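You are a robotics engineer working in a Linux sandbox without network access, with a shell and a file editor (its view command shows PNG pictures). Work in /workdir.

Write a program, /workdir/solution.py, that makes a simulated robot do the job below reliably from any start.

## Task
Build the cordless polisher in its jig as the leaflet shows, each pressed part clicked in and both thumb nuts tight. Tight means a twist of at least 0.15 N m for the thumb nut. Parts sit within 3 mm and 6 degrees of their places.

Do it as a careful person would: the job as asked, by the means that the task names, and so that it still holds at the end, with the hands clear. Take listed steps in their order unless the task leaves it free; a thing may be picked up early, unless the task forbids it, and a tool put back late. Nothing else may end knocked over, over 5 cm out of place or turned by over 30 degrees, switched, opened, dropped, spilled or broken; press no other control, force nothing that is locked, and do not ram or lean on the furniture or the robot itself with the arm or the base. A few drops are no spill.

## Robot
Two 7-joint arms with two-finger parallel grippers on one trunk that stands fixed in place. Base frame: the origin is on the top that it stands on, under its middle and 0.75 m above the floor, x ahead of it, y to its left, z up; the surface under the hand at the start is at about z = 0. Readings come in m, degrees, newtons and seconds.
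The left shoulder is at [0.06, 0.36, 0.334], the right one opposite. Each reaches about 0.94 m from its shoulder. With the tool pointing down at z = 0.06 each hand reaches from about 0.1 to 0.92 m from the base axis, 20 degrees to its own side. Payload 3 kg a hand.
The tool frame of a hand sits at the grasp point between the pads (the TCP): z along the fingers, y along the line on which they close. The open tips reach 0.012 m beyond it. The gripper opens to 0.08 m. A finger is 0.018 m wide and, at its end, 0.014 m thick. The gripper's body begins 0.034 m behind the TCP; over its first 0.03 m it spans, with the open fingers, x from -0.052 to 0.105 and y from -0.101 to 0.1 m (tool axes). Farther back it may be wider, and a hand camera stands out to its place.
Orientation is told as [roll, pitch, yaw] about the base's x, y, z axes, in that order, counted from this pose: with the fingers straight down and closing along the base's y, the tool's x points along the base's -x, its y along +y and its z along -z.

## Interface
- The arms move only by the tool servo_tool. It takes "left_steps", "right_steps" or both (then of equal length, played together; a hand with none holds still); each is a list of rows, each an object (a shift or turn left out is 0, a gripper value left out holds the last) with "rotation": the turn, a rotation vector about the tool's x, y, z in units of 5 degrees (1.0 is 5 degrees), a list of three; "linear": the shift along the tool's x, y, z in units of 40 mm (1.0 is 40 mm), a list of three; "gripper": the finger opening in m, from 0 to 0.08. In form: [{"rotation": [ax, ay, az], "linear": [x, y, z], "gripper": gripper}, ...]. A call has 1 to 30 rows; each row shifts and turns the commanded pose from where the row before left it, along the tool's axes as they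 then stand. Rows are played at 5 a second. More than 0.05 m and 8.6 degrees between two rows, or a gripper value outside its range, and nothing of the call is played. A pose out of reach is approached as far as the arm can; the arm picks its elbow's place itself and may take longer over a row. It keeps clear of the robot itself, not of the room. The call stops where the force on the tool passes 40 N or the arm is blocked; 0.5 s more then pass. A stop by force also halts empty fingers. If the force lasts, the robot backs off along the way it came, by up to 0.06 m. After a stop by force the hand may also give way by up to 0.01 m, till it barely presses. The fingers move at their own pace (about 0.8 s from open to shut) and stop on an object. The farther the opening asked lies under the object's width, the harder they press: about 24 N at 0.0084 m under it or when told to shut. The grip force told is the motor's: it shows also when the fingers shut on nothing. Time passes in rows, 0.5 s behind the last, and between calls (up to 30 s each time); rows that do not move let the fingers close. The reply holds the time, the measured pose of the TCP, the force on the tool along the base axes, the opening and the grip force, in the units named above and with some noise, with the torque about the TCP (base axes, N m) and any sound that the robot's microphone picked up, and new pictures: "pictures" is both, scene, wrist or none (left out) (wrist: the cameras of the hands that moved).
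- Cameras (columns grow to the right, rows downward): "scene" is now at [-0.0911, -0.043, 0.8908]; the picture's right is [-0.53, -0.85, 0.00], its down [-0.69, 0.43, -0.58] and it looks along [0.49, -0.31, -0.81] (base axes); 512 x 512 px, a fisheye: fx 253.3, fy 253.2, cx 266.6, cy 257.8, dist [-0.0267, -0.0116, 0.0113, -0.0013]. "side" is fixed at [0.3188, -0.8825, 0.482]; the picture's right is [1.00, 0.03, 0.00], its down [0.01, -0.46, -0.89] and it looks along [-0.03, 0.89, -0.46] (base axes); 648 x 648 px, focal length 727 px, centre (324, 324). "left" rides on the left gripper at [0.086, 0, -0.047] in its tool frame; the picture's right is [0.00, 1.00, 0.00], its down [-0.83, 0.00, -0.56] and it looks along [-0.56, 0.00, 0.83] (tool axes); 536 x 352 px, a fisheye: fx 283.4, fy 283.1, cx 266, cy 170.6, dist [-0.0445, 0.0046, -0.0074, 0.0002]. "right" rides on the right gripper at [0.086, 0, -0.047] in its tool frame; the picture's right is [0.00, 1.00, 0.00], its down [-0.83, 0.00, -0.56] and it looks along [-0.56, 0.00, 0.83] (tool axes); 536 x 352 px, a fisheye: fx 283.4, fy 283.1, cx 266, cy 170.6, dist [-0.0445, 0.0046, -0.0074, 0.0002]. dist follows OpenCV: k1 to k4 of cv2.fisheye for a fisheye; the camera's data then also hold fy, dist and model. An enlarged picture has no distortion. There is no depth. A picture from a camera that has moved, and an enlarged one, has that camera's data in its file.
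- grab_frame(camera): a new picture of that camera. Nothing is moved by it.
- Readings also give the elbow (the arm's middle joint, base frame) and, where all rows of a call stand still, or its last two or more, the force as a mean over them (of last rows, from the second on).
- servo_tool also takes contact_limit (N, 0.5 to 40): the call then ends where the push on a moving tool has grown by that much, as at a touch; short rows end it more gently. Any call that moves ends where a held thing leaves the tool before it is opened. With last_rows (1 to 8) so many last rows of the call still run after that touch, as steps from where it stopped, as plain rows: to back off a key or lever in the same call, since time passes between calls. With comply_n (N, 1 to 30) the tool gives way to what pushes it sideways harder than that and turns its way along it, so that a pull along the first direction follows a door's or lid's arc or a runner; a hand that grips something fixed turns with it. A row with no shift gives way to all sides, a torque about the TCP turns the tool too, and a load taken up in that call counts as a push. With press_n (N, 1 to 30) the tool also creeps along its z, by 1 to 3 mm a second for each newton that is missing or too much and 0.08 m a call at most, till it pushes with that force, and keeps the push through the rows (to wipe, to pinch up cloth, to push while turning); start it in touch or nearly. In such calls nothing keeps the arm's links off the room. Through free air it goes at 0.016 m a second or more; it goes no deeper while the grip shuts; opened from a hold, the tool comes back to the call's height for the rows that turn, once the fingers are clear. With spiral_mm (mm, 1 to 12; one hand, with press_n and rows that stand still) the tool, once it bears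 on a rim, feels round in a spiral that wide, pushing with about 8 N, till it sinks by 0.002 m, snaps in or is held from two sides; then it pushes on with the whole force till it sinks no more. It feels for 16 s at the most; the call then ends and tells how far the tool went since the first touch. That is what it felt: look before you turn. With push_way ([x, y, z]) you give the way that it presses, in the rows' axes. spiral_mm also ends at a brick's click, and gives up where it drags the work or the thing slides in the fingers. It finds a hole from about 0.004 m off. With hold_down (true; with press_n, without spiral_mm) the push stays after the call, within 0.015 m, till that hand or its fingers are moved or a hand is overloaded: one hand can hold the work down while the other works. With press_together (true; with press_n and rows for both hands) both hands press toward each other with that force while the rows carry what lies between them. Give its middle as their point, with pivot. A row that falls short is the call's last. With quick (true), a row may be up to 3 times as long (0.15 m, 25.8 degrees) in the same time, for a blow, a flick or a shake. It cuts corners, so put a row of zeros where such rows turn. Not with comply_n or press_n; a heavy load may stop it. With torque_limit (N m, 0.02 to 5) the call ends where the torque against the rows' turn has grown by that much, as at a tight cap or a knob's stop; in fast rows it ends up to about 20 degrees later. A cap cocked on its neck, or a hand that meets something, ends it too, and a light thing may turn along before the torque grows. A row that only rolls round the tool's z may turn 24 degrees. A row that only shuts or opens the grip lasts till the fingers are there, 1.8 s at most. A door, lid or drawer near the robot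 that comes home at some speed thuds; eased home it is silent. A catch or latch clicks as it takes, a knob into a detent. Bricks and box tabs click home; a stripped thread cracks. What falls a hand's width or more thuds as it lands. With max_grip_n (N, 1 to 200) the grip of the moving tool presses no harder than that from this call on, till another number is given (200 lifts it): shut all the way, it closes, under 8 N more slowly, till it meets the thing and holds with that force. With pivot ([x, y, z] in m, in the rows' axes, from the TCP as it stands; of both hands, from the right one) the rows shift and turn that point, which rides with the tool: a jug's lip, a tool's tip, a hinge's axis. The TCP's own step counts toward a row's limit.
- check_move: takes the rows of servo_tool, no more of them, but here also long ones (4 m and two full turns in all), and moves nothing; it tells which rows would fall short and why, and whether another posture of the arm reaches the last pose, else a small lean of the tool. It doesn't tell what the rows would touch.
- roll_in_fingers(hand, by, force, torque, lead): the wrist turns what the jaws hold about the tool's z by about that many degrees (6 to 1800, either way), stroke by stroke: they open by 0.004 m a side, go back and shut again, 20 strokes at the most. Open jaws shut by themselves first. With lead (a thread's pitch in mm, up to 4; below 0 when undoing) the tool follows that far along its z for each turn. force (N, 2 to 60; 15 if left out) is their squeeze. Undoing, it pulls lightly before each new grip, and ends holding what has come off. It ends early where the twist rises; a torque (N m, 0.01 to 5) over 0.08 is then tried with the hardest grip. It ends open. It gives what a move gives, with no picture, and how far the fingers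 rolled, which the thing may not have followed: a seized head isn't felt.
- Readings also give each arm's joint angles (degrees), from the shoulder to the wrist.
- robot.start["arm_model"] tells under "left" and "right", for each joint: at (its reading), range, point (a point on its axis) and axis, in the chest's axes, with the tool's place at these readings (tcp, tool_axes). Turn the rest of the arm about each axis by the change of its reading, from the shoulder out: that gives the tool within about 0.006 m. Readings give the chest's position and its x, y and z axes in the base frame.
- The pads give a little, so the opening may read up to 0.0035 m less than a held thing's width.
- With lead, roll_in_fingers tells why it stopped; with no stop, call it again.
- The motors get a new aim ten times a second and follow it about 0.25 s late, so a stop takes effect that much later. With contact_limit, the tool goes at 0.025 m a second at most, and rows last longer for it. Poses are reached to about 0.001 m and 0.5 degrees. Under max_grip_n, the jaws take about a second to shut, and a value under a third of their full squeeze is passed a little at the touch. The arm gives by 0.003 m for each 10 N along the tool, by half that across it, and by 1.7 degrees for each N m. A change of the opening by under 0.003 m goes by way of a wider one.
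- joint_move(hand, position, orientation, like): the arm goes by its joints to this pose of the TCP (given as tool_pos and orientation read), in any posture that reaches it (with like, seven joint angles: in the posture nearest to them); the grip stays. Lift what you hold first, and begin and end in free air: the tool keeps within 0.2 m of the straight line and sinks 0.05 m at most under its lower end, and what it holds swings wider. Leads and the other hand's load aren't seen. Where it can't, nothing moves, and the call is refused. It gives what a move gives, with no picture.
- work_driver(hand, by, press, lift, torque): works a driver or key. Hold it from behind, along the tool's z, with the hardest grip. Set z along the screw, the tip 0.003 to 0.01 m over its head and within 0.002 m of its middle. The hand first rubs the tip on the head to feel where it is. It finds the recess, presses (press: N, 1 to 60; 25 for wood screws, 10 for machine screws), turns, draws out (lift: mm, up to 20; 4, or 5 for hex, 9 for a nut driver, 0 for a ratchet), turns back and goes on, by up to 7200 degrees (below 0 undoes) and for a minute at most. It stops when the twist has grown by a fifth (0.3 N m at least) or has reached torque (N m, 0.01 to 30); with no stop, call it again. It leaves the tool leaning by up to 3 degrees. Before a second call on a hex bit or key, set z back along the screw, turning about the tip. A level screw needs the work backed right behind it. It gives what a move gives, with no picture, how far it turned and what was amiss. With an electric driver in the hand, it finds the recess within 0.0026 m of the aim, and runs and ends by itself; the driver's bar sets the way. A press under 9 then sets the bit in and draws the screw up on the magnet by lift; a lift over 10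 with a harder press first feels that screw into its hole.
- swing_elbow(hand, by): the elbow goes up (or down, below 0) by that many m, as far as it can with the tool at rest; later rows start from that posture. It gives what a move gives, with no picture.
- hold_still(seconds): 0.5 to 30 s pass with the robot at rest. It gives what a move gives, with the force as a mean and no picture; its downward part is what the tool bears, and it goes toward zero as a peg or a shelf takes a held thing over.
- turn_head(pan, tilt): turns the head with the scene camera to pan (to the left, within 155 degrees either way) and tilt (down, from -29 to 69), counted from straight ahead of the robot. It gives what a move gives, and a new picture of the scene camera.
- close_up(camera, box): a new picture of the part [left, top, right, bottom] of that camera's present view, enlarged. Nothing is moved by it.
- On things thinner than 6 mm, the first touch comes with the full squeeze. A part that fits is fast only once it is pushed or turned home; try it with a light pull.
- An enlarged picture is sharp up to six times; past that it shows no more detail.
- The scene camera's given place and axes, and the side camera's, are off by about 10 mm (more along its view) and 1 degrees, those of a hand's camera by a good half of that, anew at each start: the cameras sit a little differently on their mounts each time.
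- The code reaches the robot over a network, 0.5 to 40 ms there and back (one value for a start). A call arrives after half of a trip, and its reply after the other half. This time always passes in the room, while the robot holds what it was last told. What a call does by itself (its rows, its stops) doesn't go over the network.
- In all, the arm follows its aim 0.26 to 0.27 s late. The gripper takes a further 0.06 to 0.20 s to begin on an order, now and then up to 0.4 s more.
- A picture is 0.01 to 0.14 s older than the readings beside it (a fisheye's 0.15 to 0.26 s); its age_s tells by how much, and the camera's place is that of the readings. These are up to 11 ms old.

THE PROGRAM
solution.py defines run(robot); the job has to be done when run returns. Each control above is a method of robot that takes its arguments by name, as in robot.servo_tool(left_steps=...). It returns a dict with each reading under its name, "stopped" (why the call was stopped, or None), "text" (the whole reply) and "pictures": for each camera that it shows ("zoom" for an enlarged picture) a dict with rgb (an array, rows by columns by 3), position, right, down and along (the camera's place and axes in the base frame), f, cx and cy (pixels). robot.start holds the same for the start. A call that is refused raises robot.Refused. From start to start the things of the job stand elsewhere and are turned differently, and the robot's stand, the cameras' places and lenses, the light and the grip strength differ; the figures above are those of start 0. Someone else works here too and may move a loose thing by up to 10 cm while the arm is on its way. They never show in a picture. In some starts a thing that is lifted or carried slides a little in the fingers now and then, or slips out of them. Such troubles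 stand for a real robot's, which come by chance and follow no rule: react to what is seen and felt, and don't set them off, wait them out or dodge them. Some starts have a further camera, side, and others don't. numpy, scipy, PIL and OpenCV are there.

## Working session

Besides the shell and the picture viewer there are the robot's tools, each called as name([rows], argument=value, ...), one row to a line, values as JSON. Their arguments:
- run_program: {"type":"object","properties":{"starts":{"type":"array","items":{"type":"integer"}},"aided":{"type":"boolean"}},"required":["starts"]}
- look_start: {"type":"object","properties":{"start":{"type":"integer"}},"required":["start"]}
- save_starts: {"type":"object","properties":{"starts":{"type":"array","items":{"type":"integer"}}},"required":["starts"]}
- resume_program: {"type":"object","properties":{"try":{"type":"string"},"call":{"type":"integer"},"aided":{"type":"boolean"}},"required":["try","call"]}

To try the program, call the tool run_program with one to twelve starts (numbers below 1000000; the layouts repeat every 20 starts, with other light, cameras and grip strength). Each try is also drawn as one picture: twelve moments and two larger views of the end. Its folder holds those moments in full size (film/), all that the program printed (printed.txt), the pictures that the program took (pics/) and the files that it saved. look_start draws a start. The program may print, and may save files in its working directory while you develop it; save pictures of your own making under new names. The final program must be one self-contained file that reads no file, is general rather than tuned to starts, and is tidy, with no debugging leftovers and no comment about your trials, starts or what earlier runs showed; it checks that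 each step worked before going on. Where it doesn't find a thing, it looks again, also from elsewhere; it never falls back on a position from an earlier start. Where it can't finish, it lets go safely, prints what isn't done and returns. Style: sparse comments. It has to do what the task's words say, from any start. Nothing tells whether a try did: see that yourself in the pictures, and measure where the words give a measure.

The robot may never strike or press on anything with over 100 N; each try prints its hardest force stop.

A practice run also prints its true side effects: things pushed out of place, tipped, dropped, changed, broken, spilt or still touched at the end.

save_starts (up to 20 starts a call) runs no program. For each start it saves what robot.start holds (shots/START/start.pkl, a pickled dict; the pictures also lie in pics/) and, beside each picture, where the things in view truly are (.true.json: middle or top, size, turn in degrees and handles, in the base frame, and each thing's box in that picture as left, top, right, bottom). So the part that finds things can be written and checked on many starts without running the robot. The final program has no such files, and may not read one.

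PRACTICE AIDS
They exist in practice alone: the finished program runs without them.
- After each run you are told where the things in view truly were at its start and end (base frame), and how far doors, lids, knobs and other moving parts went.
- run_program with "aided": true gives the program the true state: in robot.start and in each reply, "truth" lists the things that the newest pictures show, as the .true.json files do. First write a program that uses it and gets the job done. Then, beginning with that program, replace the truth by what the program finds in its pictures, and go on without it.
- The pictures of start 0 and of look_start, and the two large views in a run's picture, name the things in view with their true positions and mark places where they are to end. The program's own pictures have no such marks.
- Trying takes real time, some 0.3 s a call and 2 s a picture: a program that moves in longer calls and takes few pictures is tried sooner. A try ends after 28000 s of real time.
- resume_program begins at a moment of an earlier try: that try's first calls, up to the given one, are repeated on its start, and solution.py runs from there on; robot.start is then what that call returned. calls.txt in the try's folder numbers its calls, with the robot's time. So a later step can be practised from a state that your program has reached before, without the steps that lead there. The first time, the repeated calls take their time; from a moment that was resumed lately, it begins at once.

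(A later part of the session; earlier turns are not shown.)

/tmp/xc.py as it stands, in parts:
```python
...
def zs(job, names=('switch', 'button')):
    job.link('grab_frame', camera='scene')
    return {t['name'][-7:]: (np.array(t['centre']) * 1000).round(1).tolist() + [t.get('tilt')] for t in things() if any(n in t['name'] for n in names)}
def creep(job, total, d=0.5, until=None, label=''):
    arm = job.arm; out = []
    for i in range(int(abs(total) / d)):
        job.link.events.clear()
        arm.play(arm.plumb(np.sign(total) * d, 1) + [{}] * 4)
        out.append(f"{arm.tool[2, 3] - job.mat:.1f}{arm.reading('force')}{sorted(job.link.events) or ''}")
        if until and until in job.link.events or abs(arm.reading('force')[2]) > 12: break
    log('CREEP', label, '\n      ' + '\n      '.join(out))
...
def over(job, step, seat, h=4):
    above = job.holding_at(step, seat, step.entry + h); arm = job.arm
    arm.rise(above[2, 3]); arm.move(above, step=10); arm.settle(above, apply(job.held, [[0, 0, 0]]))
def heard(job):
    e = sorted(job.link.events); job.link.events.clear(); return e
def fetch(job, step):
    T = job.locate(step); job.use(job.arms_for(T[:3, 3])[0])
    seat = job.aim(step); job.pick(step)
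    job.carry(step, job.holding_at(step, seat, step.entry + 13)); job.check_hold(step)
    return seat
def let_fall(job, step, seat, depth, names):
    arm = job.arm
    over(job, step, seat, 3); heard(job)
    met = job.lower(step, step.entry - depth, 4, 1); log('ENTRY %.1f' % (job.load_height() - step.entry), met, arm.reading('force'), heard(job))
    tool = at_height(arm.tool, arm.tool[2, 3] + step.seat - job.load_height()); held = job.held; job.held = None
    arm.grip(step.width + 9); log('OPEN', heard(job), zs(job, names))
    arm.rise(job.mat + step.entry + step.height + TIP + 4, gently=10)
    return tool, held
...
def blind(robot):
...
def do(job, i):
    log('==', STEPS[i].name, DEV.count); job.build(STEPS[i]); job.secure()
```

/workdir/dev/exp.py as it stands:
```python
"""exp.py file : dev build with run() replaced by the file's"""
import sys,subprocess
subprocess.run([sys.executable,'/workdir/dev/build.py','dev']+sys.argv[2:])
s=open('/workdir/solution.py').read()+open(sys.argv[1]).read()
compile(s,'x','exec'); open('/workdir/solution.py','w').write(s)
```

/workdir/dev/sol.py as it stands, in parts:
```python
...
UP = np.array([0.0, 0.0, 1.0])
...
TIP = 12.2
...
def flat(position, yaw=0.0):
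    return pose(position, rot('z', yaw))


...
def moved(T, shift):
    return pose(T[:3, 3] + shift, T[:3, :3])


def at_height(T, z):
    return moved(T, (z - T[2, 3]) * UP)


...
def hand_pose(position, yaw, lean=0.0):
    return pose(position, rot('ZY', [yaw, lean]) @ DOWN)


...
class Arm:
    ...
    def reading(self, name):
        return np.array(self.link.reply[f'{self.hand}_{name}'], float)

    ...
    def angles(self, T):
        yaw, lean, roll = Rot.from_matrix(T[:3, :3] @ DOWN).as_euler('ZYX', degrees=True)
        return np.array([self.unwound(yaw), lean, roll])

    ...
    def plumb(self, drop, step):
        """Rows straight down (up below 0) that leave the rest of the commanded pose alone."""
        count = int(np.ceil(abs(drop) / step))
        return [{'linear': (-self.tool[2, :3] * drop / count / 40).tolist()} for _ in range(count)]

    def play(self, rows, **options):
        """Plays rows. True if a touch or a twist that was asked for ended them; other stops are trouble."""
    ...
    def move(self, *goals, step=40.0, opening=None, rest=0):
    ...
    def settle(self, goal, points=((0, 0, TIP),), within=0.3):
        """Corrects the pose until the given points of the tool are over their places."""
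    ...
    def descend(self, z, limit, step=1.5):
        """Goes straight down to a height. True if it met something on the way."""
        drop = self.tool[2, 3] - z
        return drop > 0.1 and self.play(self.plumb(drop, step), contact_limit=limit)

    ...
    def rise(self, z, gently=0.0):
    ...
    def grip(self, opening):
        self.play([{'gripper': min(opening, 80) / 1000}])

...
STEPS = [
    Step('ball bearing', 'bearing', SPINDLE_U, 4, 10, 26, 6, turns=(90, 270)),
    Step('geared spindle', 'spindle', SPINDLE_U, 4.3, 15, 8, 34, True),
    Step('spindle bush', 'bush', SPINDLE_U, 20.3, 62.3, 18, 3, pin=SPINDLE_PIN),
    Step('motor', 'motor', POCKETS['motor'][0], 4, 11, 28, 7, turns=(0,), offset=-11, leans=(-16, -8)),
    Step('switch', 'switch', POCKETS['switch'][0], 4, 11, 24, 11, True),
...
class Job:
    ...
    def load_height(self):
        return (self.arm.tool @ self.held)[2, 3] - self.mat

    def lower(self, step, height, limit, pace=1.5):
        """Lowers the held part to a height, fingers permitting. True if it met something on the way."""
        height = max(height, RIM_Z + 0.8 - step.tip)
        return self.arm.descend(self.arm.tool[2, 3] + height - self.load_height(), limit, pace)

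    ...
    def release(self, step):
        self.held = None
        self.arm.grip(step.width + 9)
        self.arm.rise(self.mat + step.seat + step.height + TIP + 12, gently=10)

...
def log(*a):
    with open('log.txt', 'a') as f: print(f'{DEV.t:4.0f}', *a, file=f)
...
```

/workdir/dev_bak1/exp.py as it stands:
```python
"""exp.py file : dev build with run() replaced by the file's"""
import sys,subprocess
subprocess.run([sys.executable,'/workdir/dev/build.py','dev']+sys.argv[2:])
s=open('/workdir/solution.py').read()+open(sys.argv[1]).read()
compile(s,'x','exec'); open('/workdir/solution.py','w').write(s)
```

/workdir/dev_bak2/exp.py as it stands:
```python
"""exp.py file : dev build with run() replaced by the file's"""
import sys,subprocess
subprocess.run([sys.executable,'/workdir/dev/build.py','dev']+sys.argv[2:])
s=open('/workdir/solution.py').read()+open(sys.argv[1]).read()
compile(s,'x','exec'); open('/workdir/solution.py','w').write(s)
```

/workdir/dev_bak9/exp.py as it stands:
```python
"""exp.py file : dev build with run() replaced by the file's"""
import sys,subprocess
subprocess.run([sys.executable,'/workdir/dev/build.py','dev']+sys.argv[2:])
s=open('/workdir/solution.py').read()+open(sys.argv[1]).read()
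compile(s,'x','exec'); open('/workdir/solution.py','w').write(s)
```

```bash
cd /workdir; for i in 0 6 1 7 2 8 3 9 4 10 5 11; do echo == $i; grep -E "ENTRY|OPEN|PRESS|UP|SPIRAL" runs/042_start$i/log.txt | cut -c1-170; tail -1 runs/042_start$i/printed.txt | cut -c1-150; done
```

```text
== 0
  96 ENTRY -2.3 False [-0.1  1.3  0.1] []
  97 OPEN [] {'spindle': [272.0, 80.0, 39.0, 0], 'g plate': [272.0, 80.0, 71.0, 0]}
 107 PRESS plate v 0 0.4 [-0.3  0.   1.1] ['pop', 'snap']
 108 UP [] {'spindle': [272.0, 80.0, 39.0, 0], 'g plate': [272.0, 80.0, 70.0, 0]}
 136 ENTRY -1.6 False [ 0.3 -0.3 -0.2] []
 137 OPEN [] {'spindle': [272.0, 80.0, 39.0, 0], 'g plate': [272.0, 80.0, 70.0, 0], 'ing pad': [272.0, 80.0, 90.0, 0]}
 147 PRESS pad v 0 0.2 [-0.1 -0.5  1.9] ['snap']
 148 UP [] {'spindle': [272.0, 80.0, 39.0, 0], 'g plate': [272.0, 80.0, 70.0, 0], 'ing pad': [272.0, 80.0, 88.0, 0]}
== 6
  97 ENTRY -1.3 False [ 0.1 -0.4  0.1] []
  99 OPEN [] {'spindle': [272.0, 80.0, 39.0, 0], 'g plate': [272.0, 80.0, 71.0, 0]}
 107 PRESS plate v 0 1.0 [ 0.3 -0.2 -0.6] ['snap']
 108 UP [] {'spindle': [272.0, 80.0, 39.0, 0], 'g plate': [272.0, 80.0, 70.0, 0]}
 138 ENTRY -2.2 False [ 0.5 -0.5 -0.6] []
 140 OPEN [] {'spindle': [272.0, 80.0, 39.0, 0], 'g plate': [272.0, 80.0, 70.0, 0], 'ing pad': [272.0, 80.0, 90.0, 0]}
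 150 PRESS pad v 0 0.0 [-0.1 -0.4  0.5] ['snap']
 151 UP [] {'spindle': [272.0, 80.0, 39.0, 0], 'g plate': [272.0, 80.0, 70.0, 0], 'ing pad': [272.0, 80.0, 88.0, 0]}
== 1
  98 ENTRY -0.9 True [0.1 0.3 0.7] ['pop']
  99 OPEN [] {'spindle': [272.0, 80.0, 39.0, 0], 'g plate': [272.0, 80.0, 71.0, 0]}
 107 PRESS plate v 1 0.3 [0.  0.1 0.1] ['snap']
 108 UP [] {'spindle': [272.0, 80.0, 39.0, 0], 'g plate': [272.0, 80.0, 70.0, 0]}
 140 ENTRY -2.2 False [-0.2  0.1 -0.9] []
 142 OPEN [] {'spindle': [272.0, 80.0, 39.0, 0], 'g plate': [272.0, 80.0, 70.0, 0], 'ing pad': [272.0, 80.0, 90.0, 0]}
 152 PRESS pad v 1 0.2 [0.3 0.4 2.4] ['snap']
 153 UP [] {'spindle': [272.0, 80.0, 39.0, 0], 'g plate': [272.0, 80.0, 70.0, 0], 'ing pad': [272.0, 80.0, 88.0, 0]}
== 7
  91 ENTRY -0.1 True [-0.1 -0.3 -0.1] []
  92 OPEN [] {'spindle': [272.0, 81.0, 39.0, 0], 'g plate': [271.0, 30.0, 25.0, 177]}
  98 PRESS plate v 1 -4.5 [-0.2 -1.  -0.4] []
  99 UP [] {'spindle': [272.0, 81.0, 39.0, 0], 'g plate': [271.0, 30.0, 25.0, 177]}
 125 ENTRY -2.3 False [0.3 0.4 0. ] []
 126 OPEN [] {'spindle': [272.0, 80.0, 39.0, 0], 'g plate': [271.0, 30.0, 25.0, 177], 'ing pad': [274.0, 79.0, 73.0, 14]}
 133 PRESS pad v 1 -2.9 [-0.1 -0.1  1.7] []
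 134 UP [] {'spindle': [272.0, 80.0, 39.0, 0], 'g plate': [271.0, 30.0, 25.0, 177], 'ing pad': [274.0, 79.0, 73.0, 14]}
== 2
  88 ENTRY -1.4 False [-0.4  0.1 -0.4] []
  89 OPEN [] {'spindle': [272.0, 80.0, 39.0, 0], 'g plate': [272.0, 80.0, 71.0, 0]}
<run_path>.Trouble: stopped in row 4 (left hand): the force on the tool passed its limit at 44 N (the readings are from after the stop); the commanded
== 8
  89 ENTRY -2.4 False [ 0.2 -0.3 -0.6] ['pop']
  90 OPEN [] {'spindle': [272.0, 80.0, 40.0, 0], 'g plate': [272.0, 80.0, 72.0, 0]}
  94 PRESS plate v 2 0.1 [-1.7  2.7 30.8] ['snap']
  95 UP [] {'spindle': [272.0, 80.0, 39.0, 0], 'g plate': [272.0, 80.0, 70.0, 0]}
 125 ENTRY -1.9 False [-0.6 -0.1  0.2] []
 126 OPEN [] {'spindle': [272.0, 80.0, 39.0, 0], 'g plate': [272.0, 80.0, 70.0, 0], 'ing pad': [272.0, 80.0, 90.0, 0]}
 133 PRESS pad v 2 0.0 [-1.5  3.  21.5] ['snap']
 134 UP [] {'spindle': [272.0, 79.0, 39.0, 0], 'g plate': [272.0, 79.0, 70.0, 0], 'ing pad': [272.0, 79.0, 88.0, 0]}
== 3
  93 ENTRY -2.5 False [-0.1  0.5 -0.5] ['pop']
  94 OPEN [] {'spindle': [272.0, 80.0, 40.0, 0], 'g plate': [272.0, 80.0, 72.0, 0]}
 103 PRESS plate v 3 0.4 [ 0.6 -0.1  2.6] ['snap']
 104 UP [] {'spindle': [272.0, 80.0, 39.0, 0], 'g plate': [272.0, 80.0, 70.0, 0]}
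 130 ENTRY -2.5 False [ 0.1 -1.1 -0.3] []
 131 OPEN [] {'spindle': [272.0, 80.0, 39.0, 0], 'g plate': [272.0, 80.0, 70.0, 0], 'ing pad': [272.0, 80.0, 90.0, 0]}
 141 PRESS pad v 3 -0.2 [-0.7  0.4  7.3] ['snap']
 142 UP [] {'spindle': [272.0, 80.0, 39.0, 0], 'g plate': [272.0, 80.0, 70.0, 0], 'ing pad': [272.0, 80.0, 88.0, 0]}
== 9
  91 ENTRY -1.7 False [ 0.5  1.3 -0.7] []
  92 OPEN [] {'spindle': [272.0, 80.0, 39.0, 0], 'g plate': [272.0, 80.0, 71.0, 0]}
 100 PRESS plate v 3 0.3 [ 0.1 -0.1  4.1] ['pop', 'snap']
 101 UP [] {'spindle': [272.0, 80.0, 39.0, 0], 'g plate': [272.0, 80.0, 70.0, 0]}
 127 ENTRY -2.5 False [-0.6 -0.3 -0.2] []
 128 OPEN [] {'spindle': [272.0, 80.0, 39.0, 0], 'g plate': [272.0, 80.0, 70.0, 0], 'ing pad': [272.0, 80.0, 90.0, 0]}
 136 PRESS pad v 3 0.1 [-0.1 -0.5  3.6] ['snap']
 137 UP [] {'spindle': [272.0, 80.0, 39.0, 0], 'g plate': [272.0, 80.0, 70.0, 0], 'ing pad': [272.0, 80.0, 88.0, 0]}
== 4
<run_path>.Trouble: the fingers did not close on the ball bearing
== 10
  57    SPIRAL [ -0.4   0.1 -10.7]
 102 ENTRY -1.7 False [ 0.5 -0.5  0.3] []
 103 OPEN [] {'spindle': [272.0, 81.0, 39.0, 0], 'g plate': [272.0, 81.0, 71.0, 0]}
<run_path>.Trouble: stopped in row 1 (left hand): the force on the tool passed its limit at 40 N (the readings are from after the stop); the commanded
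== 5
  55    SPIRAL [-4.4 -2.8 -5.6]
<run_path>.Trouble: the hand slid off while feeling for the hole
== 11
 104 ENTRY -0.6 True [-0.8 -0.1  0.9] []
 105 OPEN [] {'spindle': [272.0, 80.0, 39.0, 0], 'g plate': [272.0, 80.0, 71.0, 0]}
 112 PRESS plate v 5 0.7 [-0.3 -0.8 -0.3] ['pop', 'snap']
 113 UP [] {'spindle': [272.0, 80.0, 39.0, 0], 'g plate': [272.0, 80.0, 70.0, 0]}
 144 ENTRY -2.6 False [-0.6 -0.3 -0.8] []
 145 OPEN [] {'spindle': [272.0, 80.0, 39.0, 0], 'g plate': [272.0, 80.0, 70.0, 0], 'ing pad': [272.0, 80.0, 90.0, 0]}
 152 PRESS pad v 5 -0.1 [-1.4  1.9 18.9] ['snap']
 153 UP [] {'spindle': [273.0, 80.0, 39.0, 0], 'g plate': [273.0, 80.0, 70.0, 0], 'ing pad': [273.0, 80.0, 88.0, 0]}
```

```bash
cd /workdir; for i in 0 6 1 2 8 3 9 10 11; do echo == $i; awk '/ENTRY/,0' runs/042_start$i/log.txt | grep -E "\*\*\*|PRESS|STOP" | head -5| cut -c1-200; done; grep -h -A3 -B3 "snap" runs/019*/log.txt | tail -40 | cut -c1-160
```

```text
== 0
 107    *** heard: snap, pop call 91
 107 PRESS plate v 0 0.4 [-0.3  0.   1.1] ['pop', 'snap']
 147    *** heard: snap call 178
 147 PRESS pad v 0 0.2 [-0.1 -0.5  1.9] ['snap']
== 6
 107    *** heard: snap call 89
 107 PRESS plate v 0 1.0 [ 0.3 -0.2 -0.6] ['snap']
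 150    *** heard: snap call 176
 150 PRESS pad v 0 0.0 [-0.1 -0.4  0.5] ['snap']
== 1
 107    *** heard: snap call 89
 107 PRESS plate v 1 0.3 [0.  0.1 0.1] ['snap']
 152    *** heard: snap call 181
 152 PRESS pad v 1 0.2 [0.3 0.4 2.4] ['snap']
== 2
  94    *** heard: snap, pop call 77
  94    STOP servo_tool stopped in row 4 (left hand): the force on the tool passed its limit at 44 N (the readings are from after the stop); the commanded pose is now the measured one
== 8
  94    *** heard: snap call 77
  94 PRESS plate v 2 0.1 [-1.7  2.7 30.8] ['snap']
 133    *** heard: snap call 163
 133 PRESS pad v 2 0.0 [-1.5  3.  21.5] ['snap']
== 3
 103    *** heard: snap call 84
 103 PRESS plate v 3 0.4 [ 0.6 -0.1  2.6] ['snap']
 141    *** heard: snap call 169
 141 PRESS pad v 3 -0.2 [-0.7  0.4  7.3] ['snap']
== 9
 100    *** heard: snap, pop call 84
 100 PRESS plate v 3 0.3 [ 0.1 -0.1  4.1] ['pop', 'snap']
 136    *** heard: snap call 165
 136 PRESS pad v 3 0.1 [-0.1 -0.5  3.6] ['snap']
== 10
 107    *** heard: snap, pop call 86
 107    STOP servo_tool stopped in row 1 (left hand): the force on the tool passed its limit at 40 N (the readings are from after the stop); the commanded pose is now the measured one
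== 11
 112    *** heard: snap, pop call 98
 112    STOP servo_tool stopped in row 2 (left hand): the force on the tool passed its limit at 40 N (the readings are from after the stop); the commanded pose is now the measured one
 112 PRESS plate v 5 0.7 [-0.3 -0.8 -0.3] ['pop', 'snap']
 152    *** heard: snap call 184
 152 PRESS pad v 5 -0.1 [-1.4  1.9 18.9] ['snap']grep: runs/019*/log.txt: No such file or directory
```

```bash
cd /workdir; for i in 6 0; do grep -E "\*\*\*|==|tamp|seat" runs/042_start$i/log.txt | cut -c1-120; done; sed -n 85,91p runs/042_start6/calls.txt; sed -n 88,92p runs/042_start0/calls.txt; ls runs | grep -E "^01[0-9]" | tr '\n' ' '; grep -n -B2 -A2 "heard" runs/019*/printed.txt | tail -60 | cut -c1-170
```

```text
   8 == ball bearing 4
  26    seat 4.4 [ 1.2 -1.8  2.8]
  34    tamp bearing 8 -0.1 [ 0.  -0.6  0.7]
  35 == geared spindle 26
  57    *** heard: snap call 46
  57    seat -0.0 [-0.5 -1.3  1.2]
  92    *** heard: pop call 77
 107    *** heard: snap call 89
 150    *** heard: snap call 176
   7 == ball bearing 4
  29    seat 4.3 [-1.1 -0.3  4.6]
  35    tamp bearing 8 0.0 [-0.4  0.5  1.3]
  36 == geared spindle 31
  58    *** heard: snap call 51
  58    seat 0.0 [ 0.3 -1.6  3.8]
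 107    *** heard: snap, pop call 91
 147    *** heard: snap call 178
85 98.7 s grab_frame
86 99.9 s servo_tool
87 101.7 s servo_tool
88 103.4 s servo_tool
89 106.8 s servo_tool
90 107.8 s servo_tool
91 107.8 s grab_frame
88 100.2 s servo_tool
89 100.9 s servo_tool
90 102.6 s servo_tool
91 107.0 s servo_tool
92 107.9 s servo_tool
010_start0 011_start1 011_start2 011_start3 011_start4 011_start5 011_start6 011_start7 011_start8 012_start0 013_start0 014_start0 015_start0 016_start0 017_start0 018_start0 019_start0 17-472 grip     [ 209.2 -119.6   18.9] [-0.1, 0.1, 0.1] F [ 0.2  0.2 -0.7] M [0.0, -0.02, -0.01] gap 16.3 24.1 
18-   fine [[0.7, 0.1], [0.8, -0.1], [-0.2, 0.4], [-0.7, -0.4]]
19:      *** heard: snap, pop [272.2 -56.7  56.6] 483.0
20-483 down     [272.2 -56.7  56.6] [-0.2, 0.0, -89.9] F [ 0.  -0.3 -0.1] M [0.03, 0.02, 0.04] gap 16.3 24.4 stopped in row 10 (left hand): touch
21-485 press8   [272.8 -57.5  56.1] [-0.1, -0.2, -89.9] F [-0.4 -0.2  6.6] M [0.0, -0.01, 0.01] gap 16.3 24.4 
--
26-499 grip     [208.6  59.7  18.5] [0.2, 0.0, 0.1] F [ 0.7 -0.8 -0.2] M [0.0, 0.0, 0.0] gap 15.6 23.9 
27-   fine [[0.9, -2.2], [0.2, -0.5], [0.2, -0.5], [0.9, 0.2]]
28:      *** heard: snap [272.1 -29.9  56.3] 511.0
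29-511 down     [272.1 -29.9  56.3] [-0.1, 0.2, -90.0] F [ 1.   1.3 -1.1] M [0.01, 0.01, -0.02] gap 15.6 24.3 
30-513 press8   [272.1 -30.   56.1] [0.0, 0.0, -90.0] F [-0.8 -0.3  9.2] M [0.01, 0.04, 0.01] gap 15.6 24.1 
--
47-581 grip     [ 230.4 -344.4   26. ] [-0.1, 0.1, -150.0] F [-0.2  0.5 -1. ] M [0.0, 0.0, 0.0] gap 48.4 23.7 
48-   fine [[0.0, 0.3]]
49:      *** heard: snap [272.6  79.4  87.6] 590.0
50-590 down     [272.6  79.4  87.6] [-0.1, -0.2, -90.2] F [ 0.4 -0.4  1. ] M [0.02, -0.02, -0.01] gap 48.4 23.6 stopped in row 8 (left hand): touch
51:      *** heard: snap, pop [271.1  80.5  75.7] 599.1
52-599 spiral   [271.1  80.5  75.7] [-0.2, -1.3, -90.2] F [-0.1 -1.2  0.2] M [-0.07, 0.0, 0.0] gap 48.5 23.2 the left tool went since the first touch: [-0.0014, 0.001, -0
53-601 press8   [271.4  80.2  75.2] [-0.3, -1.2, -90.2] F [-0.7  2.2 14.4] M [-0.01, 0.08, -0.02] gap 48.5 24.0 
--
58-618 grip     [ 230.5 -429.9   20.4] [-0.3, -16.1, -149.5] F [-0.9  2.6  2.4] M [-0.04, -0.1, 0.04] gap 54.0 23.7 
59-   fine [[1.3, -1.0], [0.2, -0.5], [0.0, -0.1]]
60:      *** heard: snap [272.   79.8  91.8] 631.3
61-631 down     [272.   79.8  91.8] [-0.1, -15.6, -89.8] F [-0.2  1.4  1.9] M [0.02, -0.01, 0.0] gap 54.0 24.1 stopped in row 15 (left hand): touch
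62-633 press    [271.9  78.6  91.3] [-0.1, -15.7, -89.9] F [-4.4  1.9 24.5] M [0.03, 0.22, 0.0] gap 54.0 24.1 
```

```bash
cd /workdir; cat /tmp/xc.py > /tmp/x5.py; cat >> /tmp/x5.py <<'EOF'
def hover(job, seat, z, off=(0, 0), opening=0):
    arm = job.arm; top = at_height(seat, job.mat + z + TIP)[:3, 3]
    goal = hand_pose(top + 12 * UP, arm.angles(arm.tool)[0]) @ flat([*off, 0])
    arm.move(goal, opening=opening, rest=5); arm.settle(goal, within=0.5); return top[2]
def pull(job, step, tool, names):
    arm = job.arm; above = moved(tool, 30 * UP); arm.rise(above[2, 3], gently=5); log('UP', heard(job), zs(job, names))
    arm.move(above, opening=step.width + 9, rest=3); arm.settle(above); arm.descend(tool[2, 3], 5, 4)
    arm.grip(0); log('REGRIP', arm.gap, heard(job))
    arm.play(arm.plumb(-5, 1) + [{}] * 2); log('LIFT', arm.reading('force'), heard(job), zs(job, names))
    arm.descend(tool[2, 3] - 2, 6); log('BACK', heard(job)); job.release(step)
def run(robot):
    job = blind(robot); v = [0, 1, 2, 3, 6, 8, 9, 10].index(job.n)
    do(job, 0); do(job, 1)
    if v < 2: do(job, 4)
    step, names = STEPS[13], ('geared', 'plate', 'pad')
    seat = fetch(job, step); arm = job.arm
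    if v < 3:
        over(job, step, seat, [6, 14, 25][v]); tool = at_height(arm.tool, arm.tool[2, 3] + step.seat - job.load_height()); job.held = None
        arm.grip(70); log('DROP', heard(job), zs(job, names)); arm.rise(job.mat + 110)
    else:
        tool, _ = let_fall(job, step, seat, 3, names)
    job.done.append(step)
    if v in (3, 4):
        arm.descend(tool[2, 3] + 2, 5, 4); arm.play([{'linear': [0, 0.03, 0]}] * 5 + [{}] * 2 + [{'linear': [0, -0.075, 0]}] * 2); log('NUDGE', heard(job), zs(job, names)); arm.rise(job.mat + 110)
    if v < 5:
        z = hover(job, seat, 77); arm.descend(z + 3.5, 4)
        if v == 4: arm.descend(z - 4, 10); log('PRESS', heard(job))
        else: creep(job, 5.2, 0.4, label=f'top {z - job.mat}')
    elif v < 7:
        z = hover(job, seat, 71.2, ([14, 26][v - 5], 0)); arm.descend(z + 3.5, 4); creep(job, 6, 0.4, label=f'top {z - job.mat}')
    else:
        step = STEPS[14]; seat = fetch(job, step); tool, _ = let_fall(job, step, seat, 2.5, names); job.done.append(step)
        z = hover(job, seat, step.seat + step.height); arm.descend(z + 4.5, 4); creep(job, 6.4, 0.4, label=f'top {z - job.mat}')
    pull(job, step, tool, names)
    if v < 2:
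        step, names = STEPS[10], ('switch', 'button')
        seat = fetch(job, step); over(job, step, seat); job.lower(step, step.seat - 4, 10); log('BUTTON', heard(job))
        arm.play(arm.plumb(-4, 1)); job.lower(step, step.seat - 4, 10); log('AGAIN', heard(job)); job.release(step); log(zs(job, names))
        goal = hand_pose(np.r_[seat[:2, 3], job.mat + 70], -180); arm.move(goal, opening=32, rest=3); arm.settle(goal)
        if v == 0:
            arm.descend(job.mat + 31, 5, 4); arm.play([{'gripper': 0}] + [{}] * 8, max_grip_n=4); log('SIDES', arm.gap, arm.reading('force'), heard(job))
            creep(job, 2, 0.4); arm.play([{'gripper': .032}], max_grip_n=200); log('LETGO', heard(job))
        else:
            arm.grip(19.5); arm.descend(job.mat + 38, 5, 4); creep(job, 4, 0.4, label='ledge')
        arm.rise(job.mat + 80, gently=20); log('END', heard(job), zs(job, names))
EOF
python dev/exp.py /tmp/x5.py
```

```text
(no output)
```

run_program(starts=[0,1,2,3,6,8,9,10], aided=true)

```text
start 0: the program crashed; ended at 15 s after 13 calls; force stops 0; side effects: none; picture: runs/043_start0/film.png
truly, at the start (base frame, m): ball bearing middle [0.307, 0.155, 0.012], turned -90.0 degrees; spindle bush middle [0.227, 0.215, 0.012], turned -90.0 degrees; motor middle [0.227, 0.285, 0.017], turned -90.0 degrees; battery pack middle [0.302, 0.355, 0.016], turned -90.0 degrees; top shell middle [0.316, -0.327, 0.018], turned -90.0 degrees; balance ring middle [0.227, 0.355, 0.012], turned -90.0 degrees; geared spindle middle [0.232, 0.155, 0.035], turned -90.0 degrees; speed control middle [0.307, 0.215, 0.028], turned -90.0 degrees; switch middle [0.307, 0.27, 0.028], turned -90.0 degrees; thumb nut middle [0.227, -0.21, 0.012], turned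 -90.0 degrees; thumb nut middle [0.227, -0.265, 0.012], turned -90.0 degrees; speed wheel middle [0.209, 0.06, 0.012], turned -90.0 degrees; power button middle [0.209, -0.12, 0.012], turned -90.0 degrees; backing plate middle [0.23, -0.345, 0.02], turned -90.0 degrees; polishing pad middle [0.23, -0.43, 0.017], turned -90.0 degrees; white helmet right vent slider middle [0.702, -0.182, 0.246], slid to -0.0 (shut 0.0, open 0.009)
truly, at the end (base frame, m): ball bearing middle [0.265, 0.167, 0.012], turned -86.0 degrees; spindle bush middle [0.227, 0.215, 0.012], turned -90.0 degrees; motor middle [0.227, 0.285, 0.017], turned -90.0 degrees; battery pack middle [0.302, 0.355, 0.016], turned -90.0 degrees; top shell middle [0.316, -0.327, 0.018], turned -90.0 degrees; balance ring middle [0.227, 0.355, 0.012], turned -90.0 degrees; geared spindle middle [0.232, 0.155, 0.035], turned -90.0 degrees; speed control middle [0.307, 0.215, 0.028], turned -90.0 degrees; switch middle [0.307, 0.27, 0.028], turned -90.0 degrees; thumb nut middle [0.227, -0.21, 0.012], turned -90.0 degrees; thumb nut middle [0.227, -0.265, 0.012], turned -90.0 degrees; speed wheel middle [0.209, 0.06, 0.012], turned -90.0 degrees; power button middle [0.209, -0.12, 0.012], turned -90.0 degrees; backing plate middle [0.23, -0.345, 0.02], turned -90.0 degrees; polishing pad middle [0.23, -0.43, 0.017], turned -90.0 degrees; chin strap ring middle [0.451, 0.095, 0.005], turned -90.0 degrees
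truly, parts that move: white helmet right vent slider slides from 0 (shut) to 9 (open) mm: -0 at the start, -0 to -0 on the way, -0 at the end
Traceback (most recent call last):
  File "solution.py", line 2042, in run
    do(job, 0); do(job, 1)
    ~~^^^^^^^^
  File "solution.py", line 2029, in do
    log('==', STEPS[i].name, DEV.count); job.build(STEPS[i]); job.secure()
                                         ~~~~~~~~~^^^^^^^^^^
  File "solution.py", line 1809, in build
    self.pick(step)
    ~~~~~~~~~^^^^^^
  File "solution.py", line 1495, in pick
    raise Trouble(f'the fingers did not close on the {step.name}')
<run_path>.Trouble: the fingers did not close on the ball bearing

start 1: the program crashed; ended at 106 s after 93 calls; force stops 0; side effects: polisher backing is still touched; picture: runs/043_start1/film.png
truly, at the start (base frame, m): ball bearing middle [0.307, 0.155, 0.012], turned -90.0 degrees; spindle bush middle [0.227, 0.215, 0.012], turned -90.0 degrees; motor middle [0.227, 0.285, 0.017], turned -90.0 degrees; battery pack middle [0.302, 0.355, 0.016], turned -90.0 degrees; top shell middle [0.316, -0.327, 0.018], turned -90.0 degrees; balance ring middle [0.227, 0.355, 0.012], turned -90.0 degrees; geared spindle middle [0.232, 0.155, 0.035], turned -90.0 degrees; speed control middle [0.307, 0.215, 0.028], turned -90.0 degrees; switch middle [0.307, 0.27, 0.028], turned -90.0 degrees; thumb nut middle [0.227, -0.21, 0.012], turned -90.0 degrees; thumb nut middle [0.227, -0.265, 0.012], turned -90.0 degrees; speed wheel middle [0.209, 0.06, 0.012], turned -90.0 degrees; power button middle [0.209, -0.12, 0.012], turned -90.0 degrees; backing plate middle [0.23, -0.345, 0.02], turned -90.0 degrees; polishing pad middle [0.23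, -0.43, 0.017], turned -90.0 degrees; white helmet right vent slider middle [0.702, -0.182, 0.246], slid to -0.0 (shut 0.0, open 0.009)
truly, at the end (base frame, m): ball bearing middle [0.272, 0.08, 0.016], turned 46.0 degrees; spindle bush middle [0.227, 0.215, 0.012], turned -90.0 degrees; motor middle [0.227, 0.285, 0.017], turned -90.0 degrees; battery pack middle [0.302, 0.355, 0.016], turned -90.0 degrees; top shell middle [0.316, -0.327, 0.018], turned -90.0 degrees; balance ring middle [0.227, 0.355, 0.012], turned -90.0 degrees; geared spindle middle [0.272, 0.08, 0.039], turned -120.0 degrees; speed control middle [0.307, 0.215, 0.028], turned -90.0 degrees; switch middle [0.272, -0.057, 0.032], turned -90.0 degrees; thumb nut middle [0.227, -0.21, 0.012], turned -90.0 degrees; thumb nut middle [0.227, -0.265, 0.012], turned -90.0 degrees; speed wheel middle [0.209, 0.06, 0.012], turned -90.0 degrees; power button middle [0.209, -0.12, 0.012], turned -90.0 degrees; backing plate middle [0.245, -0.319, 0.02], turned -87.0 degrees; polishing pad middle [0.23, -0.43, 0.017], turned -90.0 degrees; paper cup middle [0.414, -0.227, 0.028], turned -90.0 degrees
truly, parts that move: white helmet right vent slider slides from 0 (shut) to 9 (open) mm: -0 at the start, -0 to -0 on the way, -0 at the end
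Traceback (most recent call last):
  File "solution.py", line 2045, in run
    seat = fetch(job, step); arm = job.arm
  File "solution.py", line 1987, in fetch
    seat = job.aim(step); job.pick(step)
                          ~~~~~~~~^^^^^^
  File "solution.py", line 1485, in pick
    raise Trouble(f'the fingers met something on their way to the {step.name}')
<run_path>.Trouble: the fingers met something on their way to the backing plate

start 2: the program ran to its end; ended at 131 s after 111 calls; force stops 0; side effects: none; picture: runs/043_start2/film.png
truly, at the start (base frame, m): ball bearing middle [0.307, 0.155, 0.012], turned -90.0 degrees; spindle bush middle [0.227, 0.215, 0.012], turned -90.0 degrees; motor middle [0.227, 0.285, 0.017], turned -90.0 degrees; battery pack middle [0.302, 0.355, 0.016], turned -90.0 degrees; top shell middle [0.316, -0.327, 0.018], turned -90.0 degrees; balance ring middle [0.227, 0.355, 0.012], turned -90.0 degrees; geared spindle middle [0.232, 0.155, 0.035], turned -90.0 degrees; speed control middle [0.307, 0.215, 0.028], turned -90.0 degrees; switch middle [0.307, 0.27, 0.028], turned -90.0 degrees; thumb nut middle [0.227, -0.21, 0.012], turned -90.0 degrees; thumb nut middle [0.227, -0.265, 0.012], turned -90.0 degrees; speed wheel middle [0.209, 0.06, 0.012], turned -90.0 degrees; power button middle [0.209, -0.12, 0.012], turned -90.0 degrees; backing plate middle [0.23, -0.345, 0.02], turned -90.0 degrees; polishing pad middle [0.23, -0.43, 0.017], turned -90.0 degrees; white helmet right vent slider middle [0.702, -0.182, 0.246], slid to -0.0 (shut 0.0, open 0.009)
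truly, at the end (base frame, m): ball bearing middle [0.273, 0.08, 0.016], turned 46.0 degrees; spindle bush middle [0.227, 0.215, 0.012], turned -90.0 degrees; motor middle [0.227, 0.285, 0.017], turned -90.0 degrees; battery pack middle [0.302, 0.355, 0.016], turned -90.0 degrees; top shell middle [0.316, -0.327, 0.018], turned -90.0 degrees; balance ring middle [0.227, 0.355, 0.012], turned -90.0 degrees; geared spindle middle [0.272, 0.08, 0.039], turned -120.0 degrees; speed control middle [0.307, 0.215, 0.028], turned -90.0 degrees; switch middle [0.307, 0.27, 0.028], turned -90.0 degrees; thumb nut middle [0.227, -0.21, 0.012], turned -90.0 degrees; thumb nut middle [0.227, -0.265, 0.012], turned -90.0 degrees; speed wheel middle [0.209, 0.06, 0.012], turned -90.0 degrees; power button middle [0.209, -0.12, 0.012], turned -90.0 degrees; backing plate middle [0.108, 0.087, 0.014], turned -139.0 degrees; polishing pad middle [0.23, -0.43, 0.017], turned -90.0 degrees; polisher housing middle [0.272, -0.03, 0.03], turned -90.0 degrees
truly, parts that move: white helmet right vent slider slides from 0 (shut) to 9 (open) mm: -0 at the start, -0 to -0 on the way, -0 at the end

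start 3: the program ran to its end; ended at 163 s after 123 calls; force stops 0; side effects: none; picture: runs/043_start3/film.png
truly, at the start (base frame, m): ball bearing middle [0.307, 0.155, 0.012], turned -90.0 degrees; spindle bush middle [0.227, 0.215, 0.012], turned -90.0 degrees; motor middle [0.227, 0.285, 0.017], turned -90.0 degrees; battery pack middle [0.302, 0.355, 0.016], turned -90.0 degrees; top shell middle [0.316, -0.327, 0.018], turned -90.0 degrees; balance ring middle [0.227, 0.355, 0.012], turned -90.0 degrees; geared spindle middle [0.232, 0.155, 0.035], turned -90.0 degrees; speed control middle [0.307, 0.215, 0.028], turned -90.0 degrees; switch middle [0.307, 0.27, 0.028], turned -90.0 degrees; thumb nut middle [0.227, -0.21, 0.012], turned -90.0 degrees; thumb nut middle [0.227, -0.265, 0.012], turned -90.0 degrees; speed wheel middle [0.209, 0.06, 0.012], turned -90.0 degrees; power button middle [0.209, -0.12, 0.012], turned -90.0 degrees; backing plate middle [0.23, -0.345, 0.02], turned -90.0 degrees; polishing pad middle [0.23, -0.43, 0.017], turned -90.0 degrees; white helmet right vent slider middle [0.702, -0.182, 0.246], slid to -0.0 (shut 0.0, open 0.009)
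truly, at the end (base frame, m): ball bearing middle [0.272, 0.079, 0.016], turned 51.0 degrees; spindle bush middle [0.227, 0.215, 0.012], turned -90.0 degrees; motor middle [0.227, 0.285, 0.017], turned -90.0 degrees; battery pack middle [0.302, 0.355, 0.016], turned -90.0 degrees; top shell middle [0.316, -0.327, 0.018], turned -90.0 degrees; balance ring middle [0.227, 0.355, 0.012], turned -90.0 degrees; geared spindle middle [0.271, 0.079, 0.039], turned -120.0 degrees; speed control middle [0.307, 0.215, 0.028], turned -90.0 degrees; switch middle [0.307, 0.27, 0.028], turned -90.0 degrees; thumb nut middle [0.227, -0.21, 0.012], turned -90.0 degrees; thumb nut middle [0.227, -0.265, 0.012], turned -90.0 degrees; speed wheel middle [0.209, 0.06, 0.012], turned -90.0 degrees; power button middle [0.209, -0.12, 0.012], turned -90.0 degrees; backing plate middle [0.271, 0.079, 0.07], turned 31.0 degrees; polishing pad middle [0.23, -0.43, 0.017], turned -90.0 degrees; polisher housing middle [0.272, -0.031, 0.03], turned -90.0 degrees
truly, parts that move: white helmet right vent slider slides from 0 (shut) to 9 (open) mm: -0 at the start, -0 to -0 on the way, -0 at the end

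start 6: the program ran to its end; ended at 126 s after 107 calls; force stops 0; side effects: none; picture: runs/043_start6/film.png
truly, at the start (base frame, m): ball bearing middle [0.307, 0.155, 0.012], turned -90.0 degrees; spindle bush middle [0.227, 0.215, 0.012], turned -90.0 degrees; motor middle [0.227, 0.285, 0.017], turned -90.0 degrees; battery pack middle [0.302, 0.355, 0.016], turned -90.0 degrees; top shell middle [0.316, -0.327, 0.018], turned -90.0 degrees; balance ring middle [0.227, 0.355, 0.012], turned -90.0 degrees; geared spindle middle [0.232, 0.155, 0.035], turned -90.0 degrees; speed control middle [0.307, 0.215, 0.028], turned -90.0 degrees; switch middle [0.307, 0.27, 0.028], turned -90.0 degrees; thumb nut middle [0.227, -0.21, 0.012], turned -90.0 degrees; thumb nut middle [0.227, -0.265, 0.012], turned -90.0 degrees; speed wheel middle [0.209, 0.06, 0.012], turned -90.0 degrees; power button middle [0.209, -0.12, 0.012], turned -90.0 degrees; backing plate middle [0.23, -0.345, 0.02], turned -90.0 degrees; polishing pad middle [0.23, -0.43, 0.017], turned -90.0 degrees; white helmet right vent slider middle [0.702, -0.182, 0.246], slid to -0.0 (shut 0.0, open 0.009)
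truly, at the end (base frame, m): ball bearing middle [0.273, 0.079, 0.016], turned 46.0 degrees; spindle bush middle [0.227, 0.215, 0.012], turned -90.0 degrees; motor middle [0.227, 0.285, 0.017], turned -90.0 degrees; battery pack middle [0.302, 0.355, 0.016], turned -90.0 degrees; top shell middle [0.316, -0.327, 0.018], turned -90.0 degrees; balance ring middle [0.227, 0.355, 0.012], turned -90.0 degrees; geared spindle middle [0.272, 0.079, 0.039], turned -121.0 degrees; speed control middle [0.307, 0.215, 0.028], turned -90.0 degrees; switch middle [0.307, 0.27, 0.028], turned -90.0 degrees; thumb nut middle [0.227, -0.21, 0.012], turned -90.0 degrees; thumb nut middle [0.227, -0.265, 0.012], turned -90.0 degrees; speed wheel middle [0.209, 0.06, 0.012], turned -90.0 degrees; power button middle [0.209, -0.12, 0.012], turned -90.0 degrees; backing plate middle [0.272, 0.079, 0.07], turned 0.0 degrees; polishing pad middle [0.23, -0.43, 0.017], turned -90.0 degrees; polisher housing middle [0.272, -0.031, 0.03], turned -90.0 degrees
truly, parts that move: white helmet right vent slider slides from 0 (shut) to 9 (open) mm: -0 at the start, -0 to -0 on the way, -0 at the end

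start 8: the program ran to its end; ended at 137 s after 111 calls; force stops 0; side effects: none; picture: runs/043_start8/film.png
truly, at the start (base frame, m): ball bearing middle [0.307, 0.155, 0.012], turned -90.0 degrees; spindle bush middle [0.227, 0.215, 0.012], turned -90.0 degrees; motor middle [0.227, 0.285, 0.017], turned -90.0 degrees; battery pack middle [0.302, 0.355, 0.016], turned -90.0 degrees; top shell middle [0.316, -0.327, 0.018], turned -90.0 degrees; balance ring middle [0.227, 0.355, 0.012], turned -90.0 degrees; geared spindle middle [0.232, 0.155, 0.035], turned -90.0 degrees; speed control middle [0.307, 0.215, 0.028], turned -90.0 degrees; switch middle [0.307, 0.27, 0.028], turned -90.0 degrees; thumb nut middle [0.227, -0.21, 0.012], turned -90.0 degrees; thumb nut middle [0.227, -0.265, 0.012], turned -90.0 degrees; speed wheel middle [0.209, 0.06, 0.012], turned -90.0 degrees; power button middle [0.209, -0.12, 0.012], turned -90.0 degrees; backing plate middle [0.23, -0.345, 0.02], turned -90.0 degrees; polishing pad middle [0.23, -0.43, 0.017], turned -90.0 degrees; white helmet right vent slider middle [0.702, -0.182, 0.246], slid to -0.0 (shut 0.0, open 0.009)
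truly, at the end (base frame, m): ball bearing middle [0.272, 0.079, 0.016], turned 48.0 degrees; spindle bush middle [0.227, 0.215, 0.012], turned -90.0 degrees; motor middle [0.227, 0.285, 0.017], turned -90.0 degrees; battery pack middle [0.302, 0.355, 0.016], turned -90.0 degrees; top shell middle [0.316, -0.327, 0.018], turned -90.0 degrees; balance ring middle [0.227, 0.355, 0.012], turned -90.0 degrees; geared spindle middle [0.273, 0.078, 0.039], turned -121.0 degrees; speed control middle [0.307, 0.215, 0.028], turned -90.0 degrees; switch middle [0.307, 0.27, 0.028], turned -90.0 degrees; thumb nut middle [0.227, -0.21, 0.012], turned -90.0 degrees; thumb nut middle [0.227, -0.265, 0.012], turned -90.0 degrees; speed wheel middle [0.209, 0.06, 0.012], turned -90.0 degrees; power button middle [0.209, -0.12, 0.012], turned -90.0 degrees; backing plate middle [0.273, 0.078, 0.07], turned 0.0 degrees; polishing pad middle [0.23, -0.43, 0.017], turned -90.0 degrees; polisher housing middle [0.272, -0.031, 0.03], turned -90.0 degrees
truly, parts that move: white helmet right vent slider slides from 0 (shut) to 9 (open) mm: -0 at the start, -0 to -0 on the way, -0 at the end

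start 9: the program ran to its end; ended at 131 s after 107 calls; force stops 0; side effects: none; picture: runs/043_start9/film.png
truly, at the start (base frame, m): ball bearing middle [0.307, 0.155, 0.012], turned -90.0 degrees; spindle bush middle [0.227, 0.215, 0.012], turned -90.0 degrees; motor middle [0.227, 0.285, 0.017], turned -90.0 degrees; battery pack middle [0.302, 0.355, 0.016], turned -90.0 degrees; top shell middle [0.316, -0.327, 0.018], turned -90.0 degrees; balance ring middle [0.227, 0.355, 0.012], turned -90.0 degrees; geared spindle middle [0.232, 0.155, 0.035], turned -90.0 degrees; speed control middle [0.307, 0.215, 0.028], turned -90.0 degrees; switch middle [0.307, 0.27, 0.028], turned -90.0 degrees; thumb nut middle [0.227, -0.21, 0.012], turned -90.0 degrees; thumb nut middle [0.227, -0.265, 0.012], turned -90.0 degrees; speed wheel middle [0.209, 0.06, 0.012], turned -90.0 degrees; power button middle [0.209, -0.12, 0.012], turned -90.0 degrees; backing plate middle [0.23, -0.345, 0.02], turned -90.0 degrees; polishing pad middle [0.23, -0.43, 0.017], turned -90.0 degrees; white helmet right vent slider middle [0.702, -0.182, 0.246], slid to -0.0 (shut 0.0, open 0.009)
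truly, at the end (base frame, m): ball bearing middle [0.273, 0.08, 0.016], turned 48.0 degrees; spindle bush middle [0.227, 0.215, 0.012], turned -90.0 degrees; motor middle [0.227, 0.285, 0.017], turned -90.0 degrees; battery pack middle [0.302, 0.355, 0.016], turned -90.0 degrees; top shell middle [0.316, -0.327, 0.018], turned -90.0 degrees; balance ring middle [0.227, 0.355, 0.012], turned -90.0 degrees; geared spindle middle [0.273, 0.079, 0.039], turned -120.0 degrees; speed control middle [0.307, 0.215, 0.028], turned -90.0 degrees; switch middle [0.307, 0.27, 0.028], turned -90.0 degrees; thumb nut middle [0.227, -0.21, 0.012], turned -90.0 degrees; thumb nut middle [0.227, -0.265, 0.012], turned -90.0 degrees; speed wheel middle [0.209, 0.06, 0.012], turned -90.0 degrees; power button middle [0.209, -0.12, 0.012], turned -90.0 degrees; backing plate middle [0.273, 0.079, 0.07], turned 0.0 degrees; polishing pad middle [0.23, -0.43, 0.017], turned -90.0 degrees; polisher housing middle [0.272, -0.03, 0.03], turned -90.0 degrees
truly, parts that move: white helmet right vent slider slides from 0 (shut) to 9 (open) mm: -0 at the start, -0 to -0 on the way, -0 at the end

start 10: the program ran to its end; ended at 167 s after 194 calls; force stops 0; side effects: none; picture: runs/043_start10/film.png
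truly, at the start (base frame, m): ball bearing middle [0.307, 0.155, 0.012], turned -90.0 degrees; spindle bush middle [0.227, 0.215, 0.012], turned -90.0 degrees; motor middle [0.227, 0.285, 0.017], turned -90.0 degrees; battery pack middle [0.302, 0.355, 0.016], turned -90.0 degrees; top shell middle [0.316, -0.327, 0.018], turned -90.0 degrees; balance ring middle [0.227, 0.355, 0.012], turned -90.0 degrees; geared spindle middle [0.232, 0.155, 0.035], turned -90.0 degrees; speed control middle [0.307, 0.215, 0.028], turned -90.0 degrees; switch middle [0.307, 0.27, 0.028], turned -90.0 degrees; thumb nut middle [0.227, -0.21, 0.012], turned -90.0 degrees; thumb nut middle [0.227, -0.265, 0.012], turned -90.0 degrees; speed wheel middle [0.209, 0.06, 0.012], turned -90.0 degrees; power button middle [0.209, -0.12, 0.012], turned -90.0 degrees; backing plate middle [0.23, -0.345, 0.02], turned -90.0 degrees; polishing pad middle [0.23, -0.43, 0.017], turned -90.0 degrees; red helmet right vent slider middle [0.643, 0.419, 0.207], slid to -0.0 (shut 0.0, open 0.009)
truly, at the end (base frame, m): ball bearing middle [0.272, 0.079, 0.016], turned 46.0 degrees; spindle bush middle [0.227, 0.215, 0.012], turned -90.0 degrees; motor middle [0.227, 0.285, 0.017], turned -90.0 degrees; battery pack middle [0.302, 0.355, 0.016], turned -90.0 degrees; top shell middle [0.316, -0.327, 0.018], turned -90.0 degrees; balance ring middle [0.227, 0.355, 0.012], turned -90.0 degrees; geared spindle middle [0.272, 0.079, 0.039], turned -120.0 degrees; speed control middle [0.307, 0.215, 0.028], turned -90.0 degrees; switch middle [0.307, 0.27, 0.028], turned -90.0 degrees; thumb nut middle [0.227, -0.21, 0.012], turned -90.0 degrees; thumb nut middle [0.227, -0.265, 0.012], turned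 -90.0 degrees; speed wheel middle [0.209, 0.06, 0.012], turned -90.0 degrees; power button middle [0.209, -0.12, 0.012], turned -90.0 degrees; backing plate middle [0.272, 0.079, 0.07], turned 0.0 degrees; polishing pad middle [0.272, 0.079, 0.088], turned -30.0 degrees; polisher housing middle [0.272, -0.031, 0.03], turned -90.0 degrees
truly, parts that move: red helmet right vent slider slides from 0 (shut) to 9 (open) mm: -0 at the start, -0 to -0 on the way, -0 at the end; white helmet right vent slider slides from 0 (shut) to 9 (open) mm: -0 at the start, -0 to -0 on the way, -0 at the end
```

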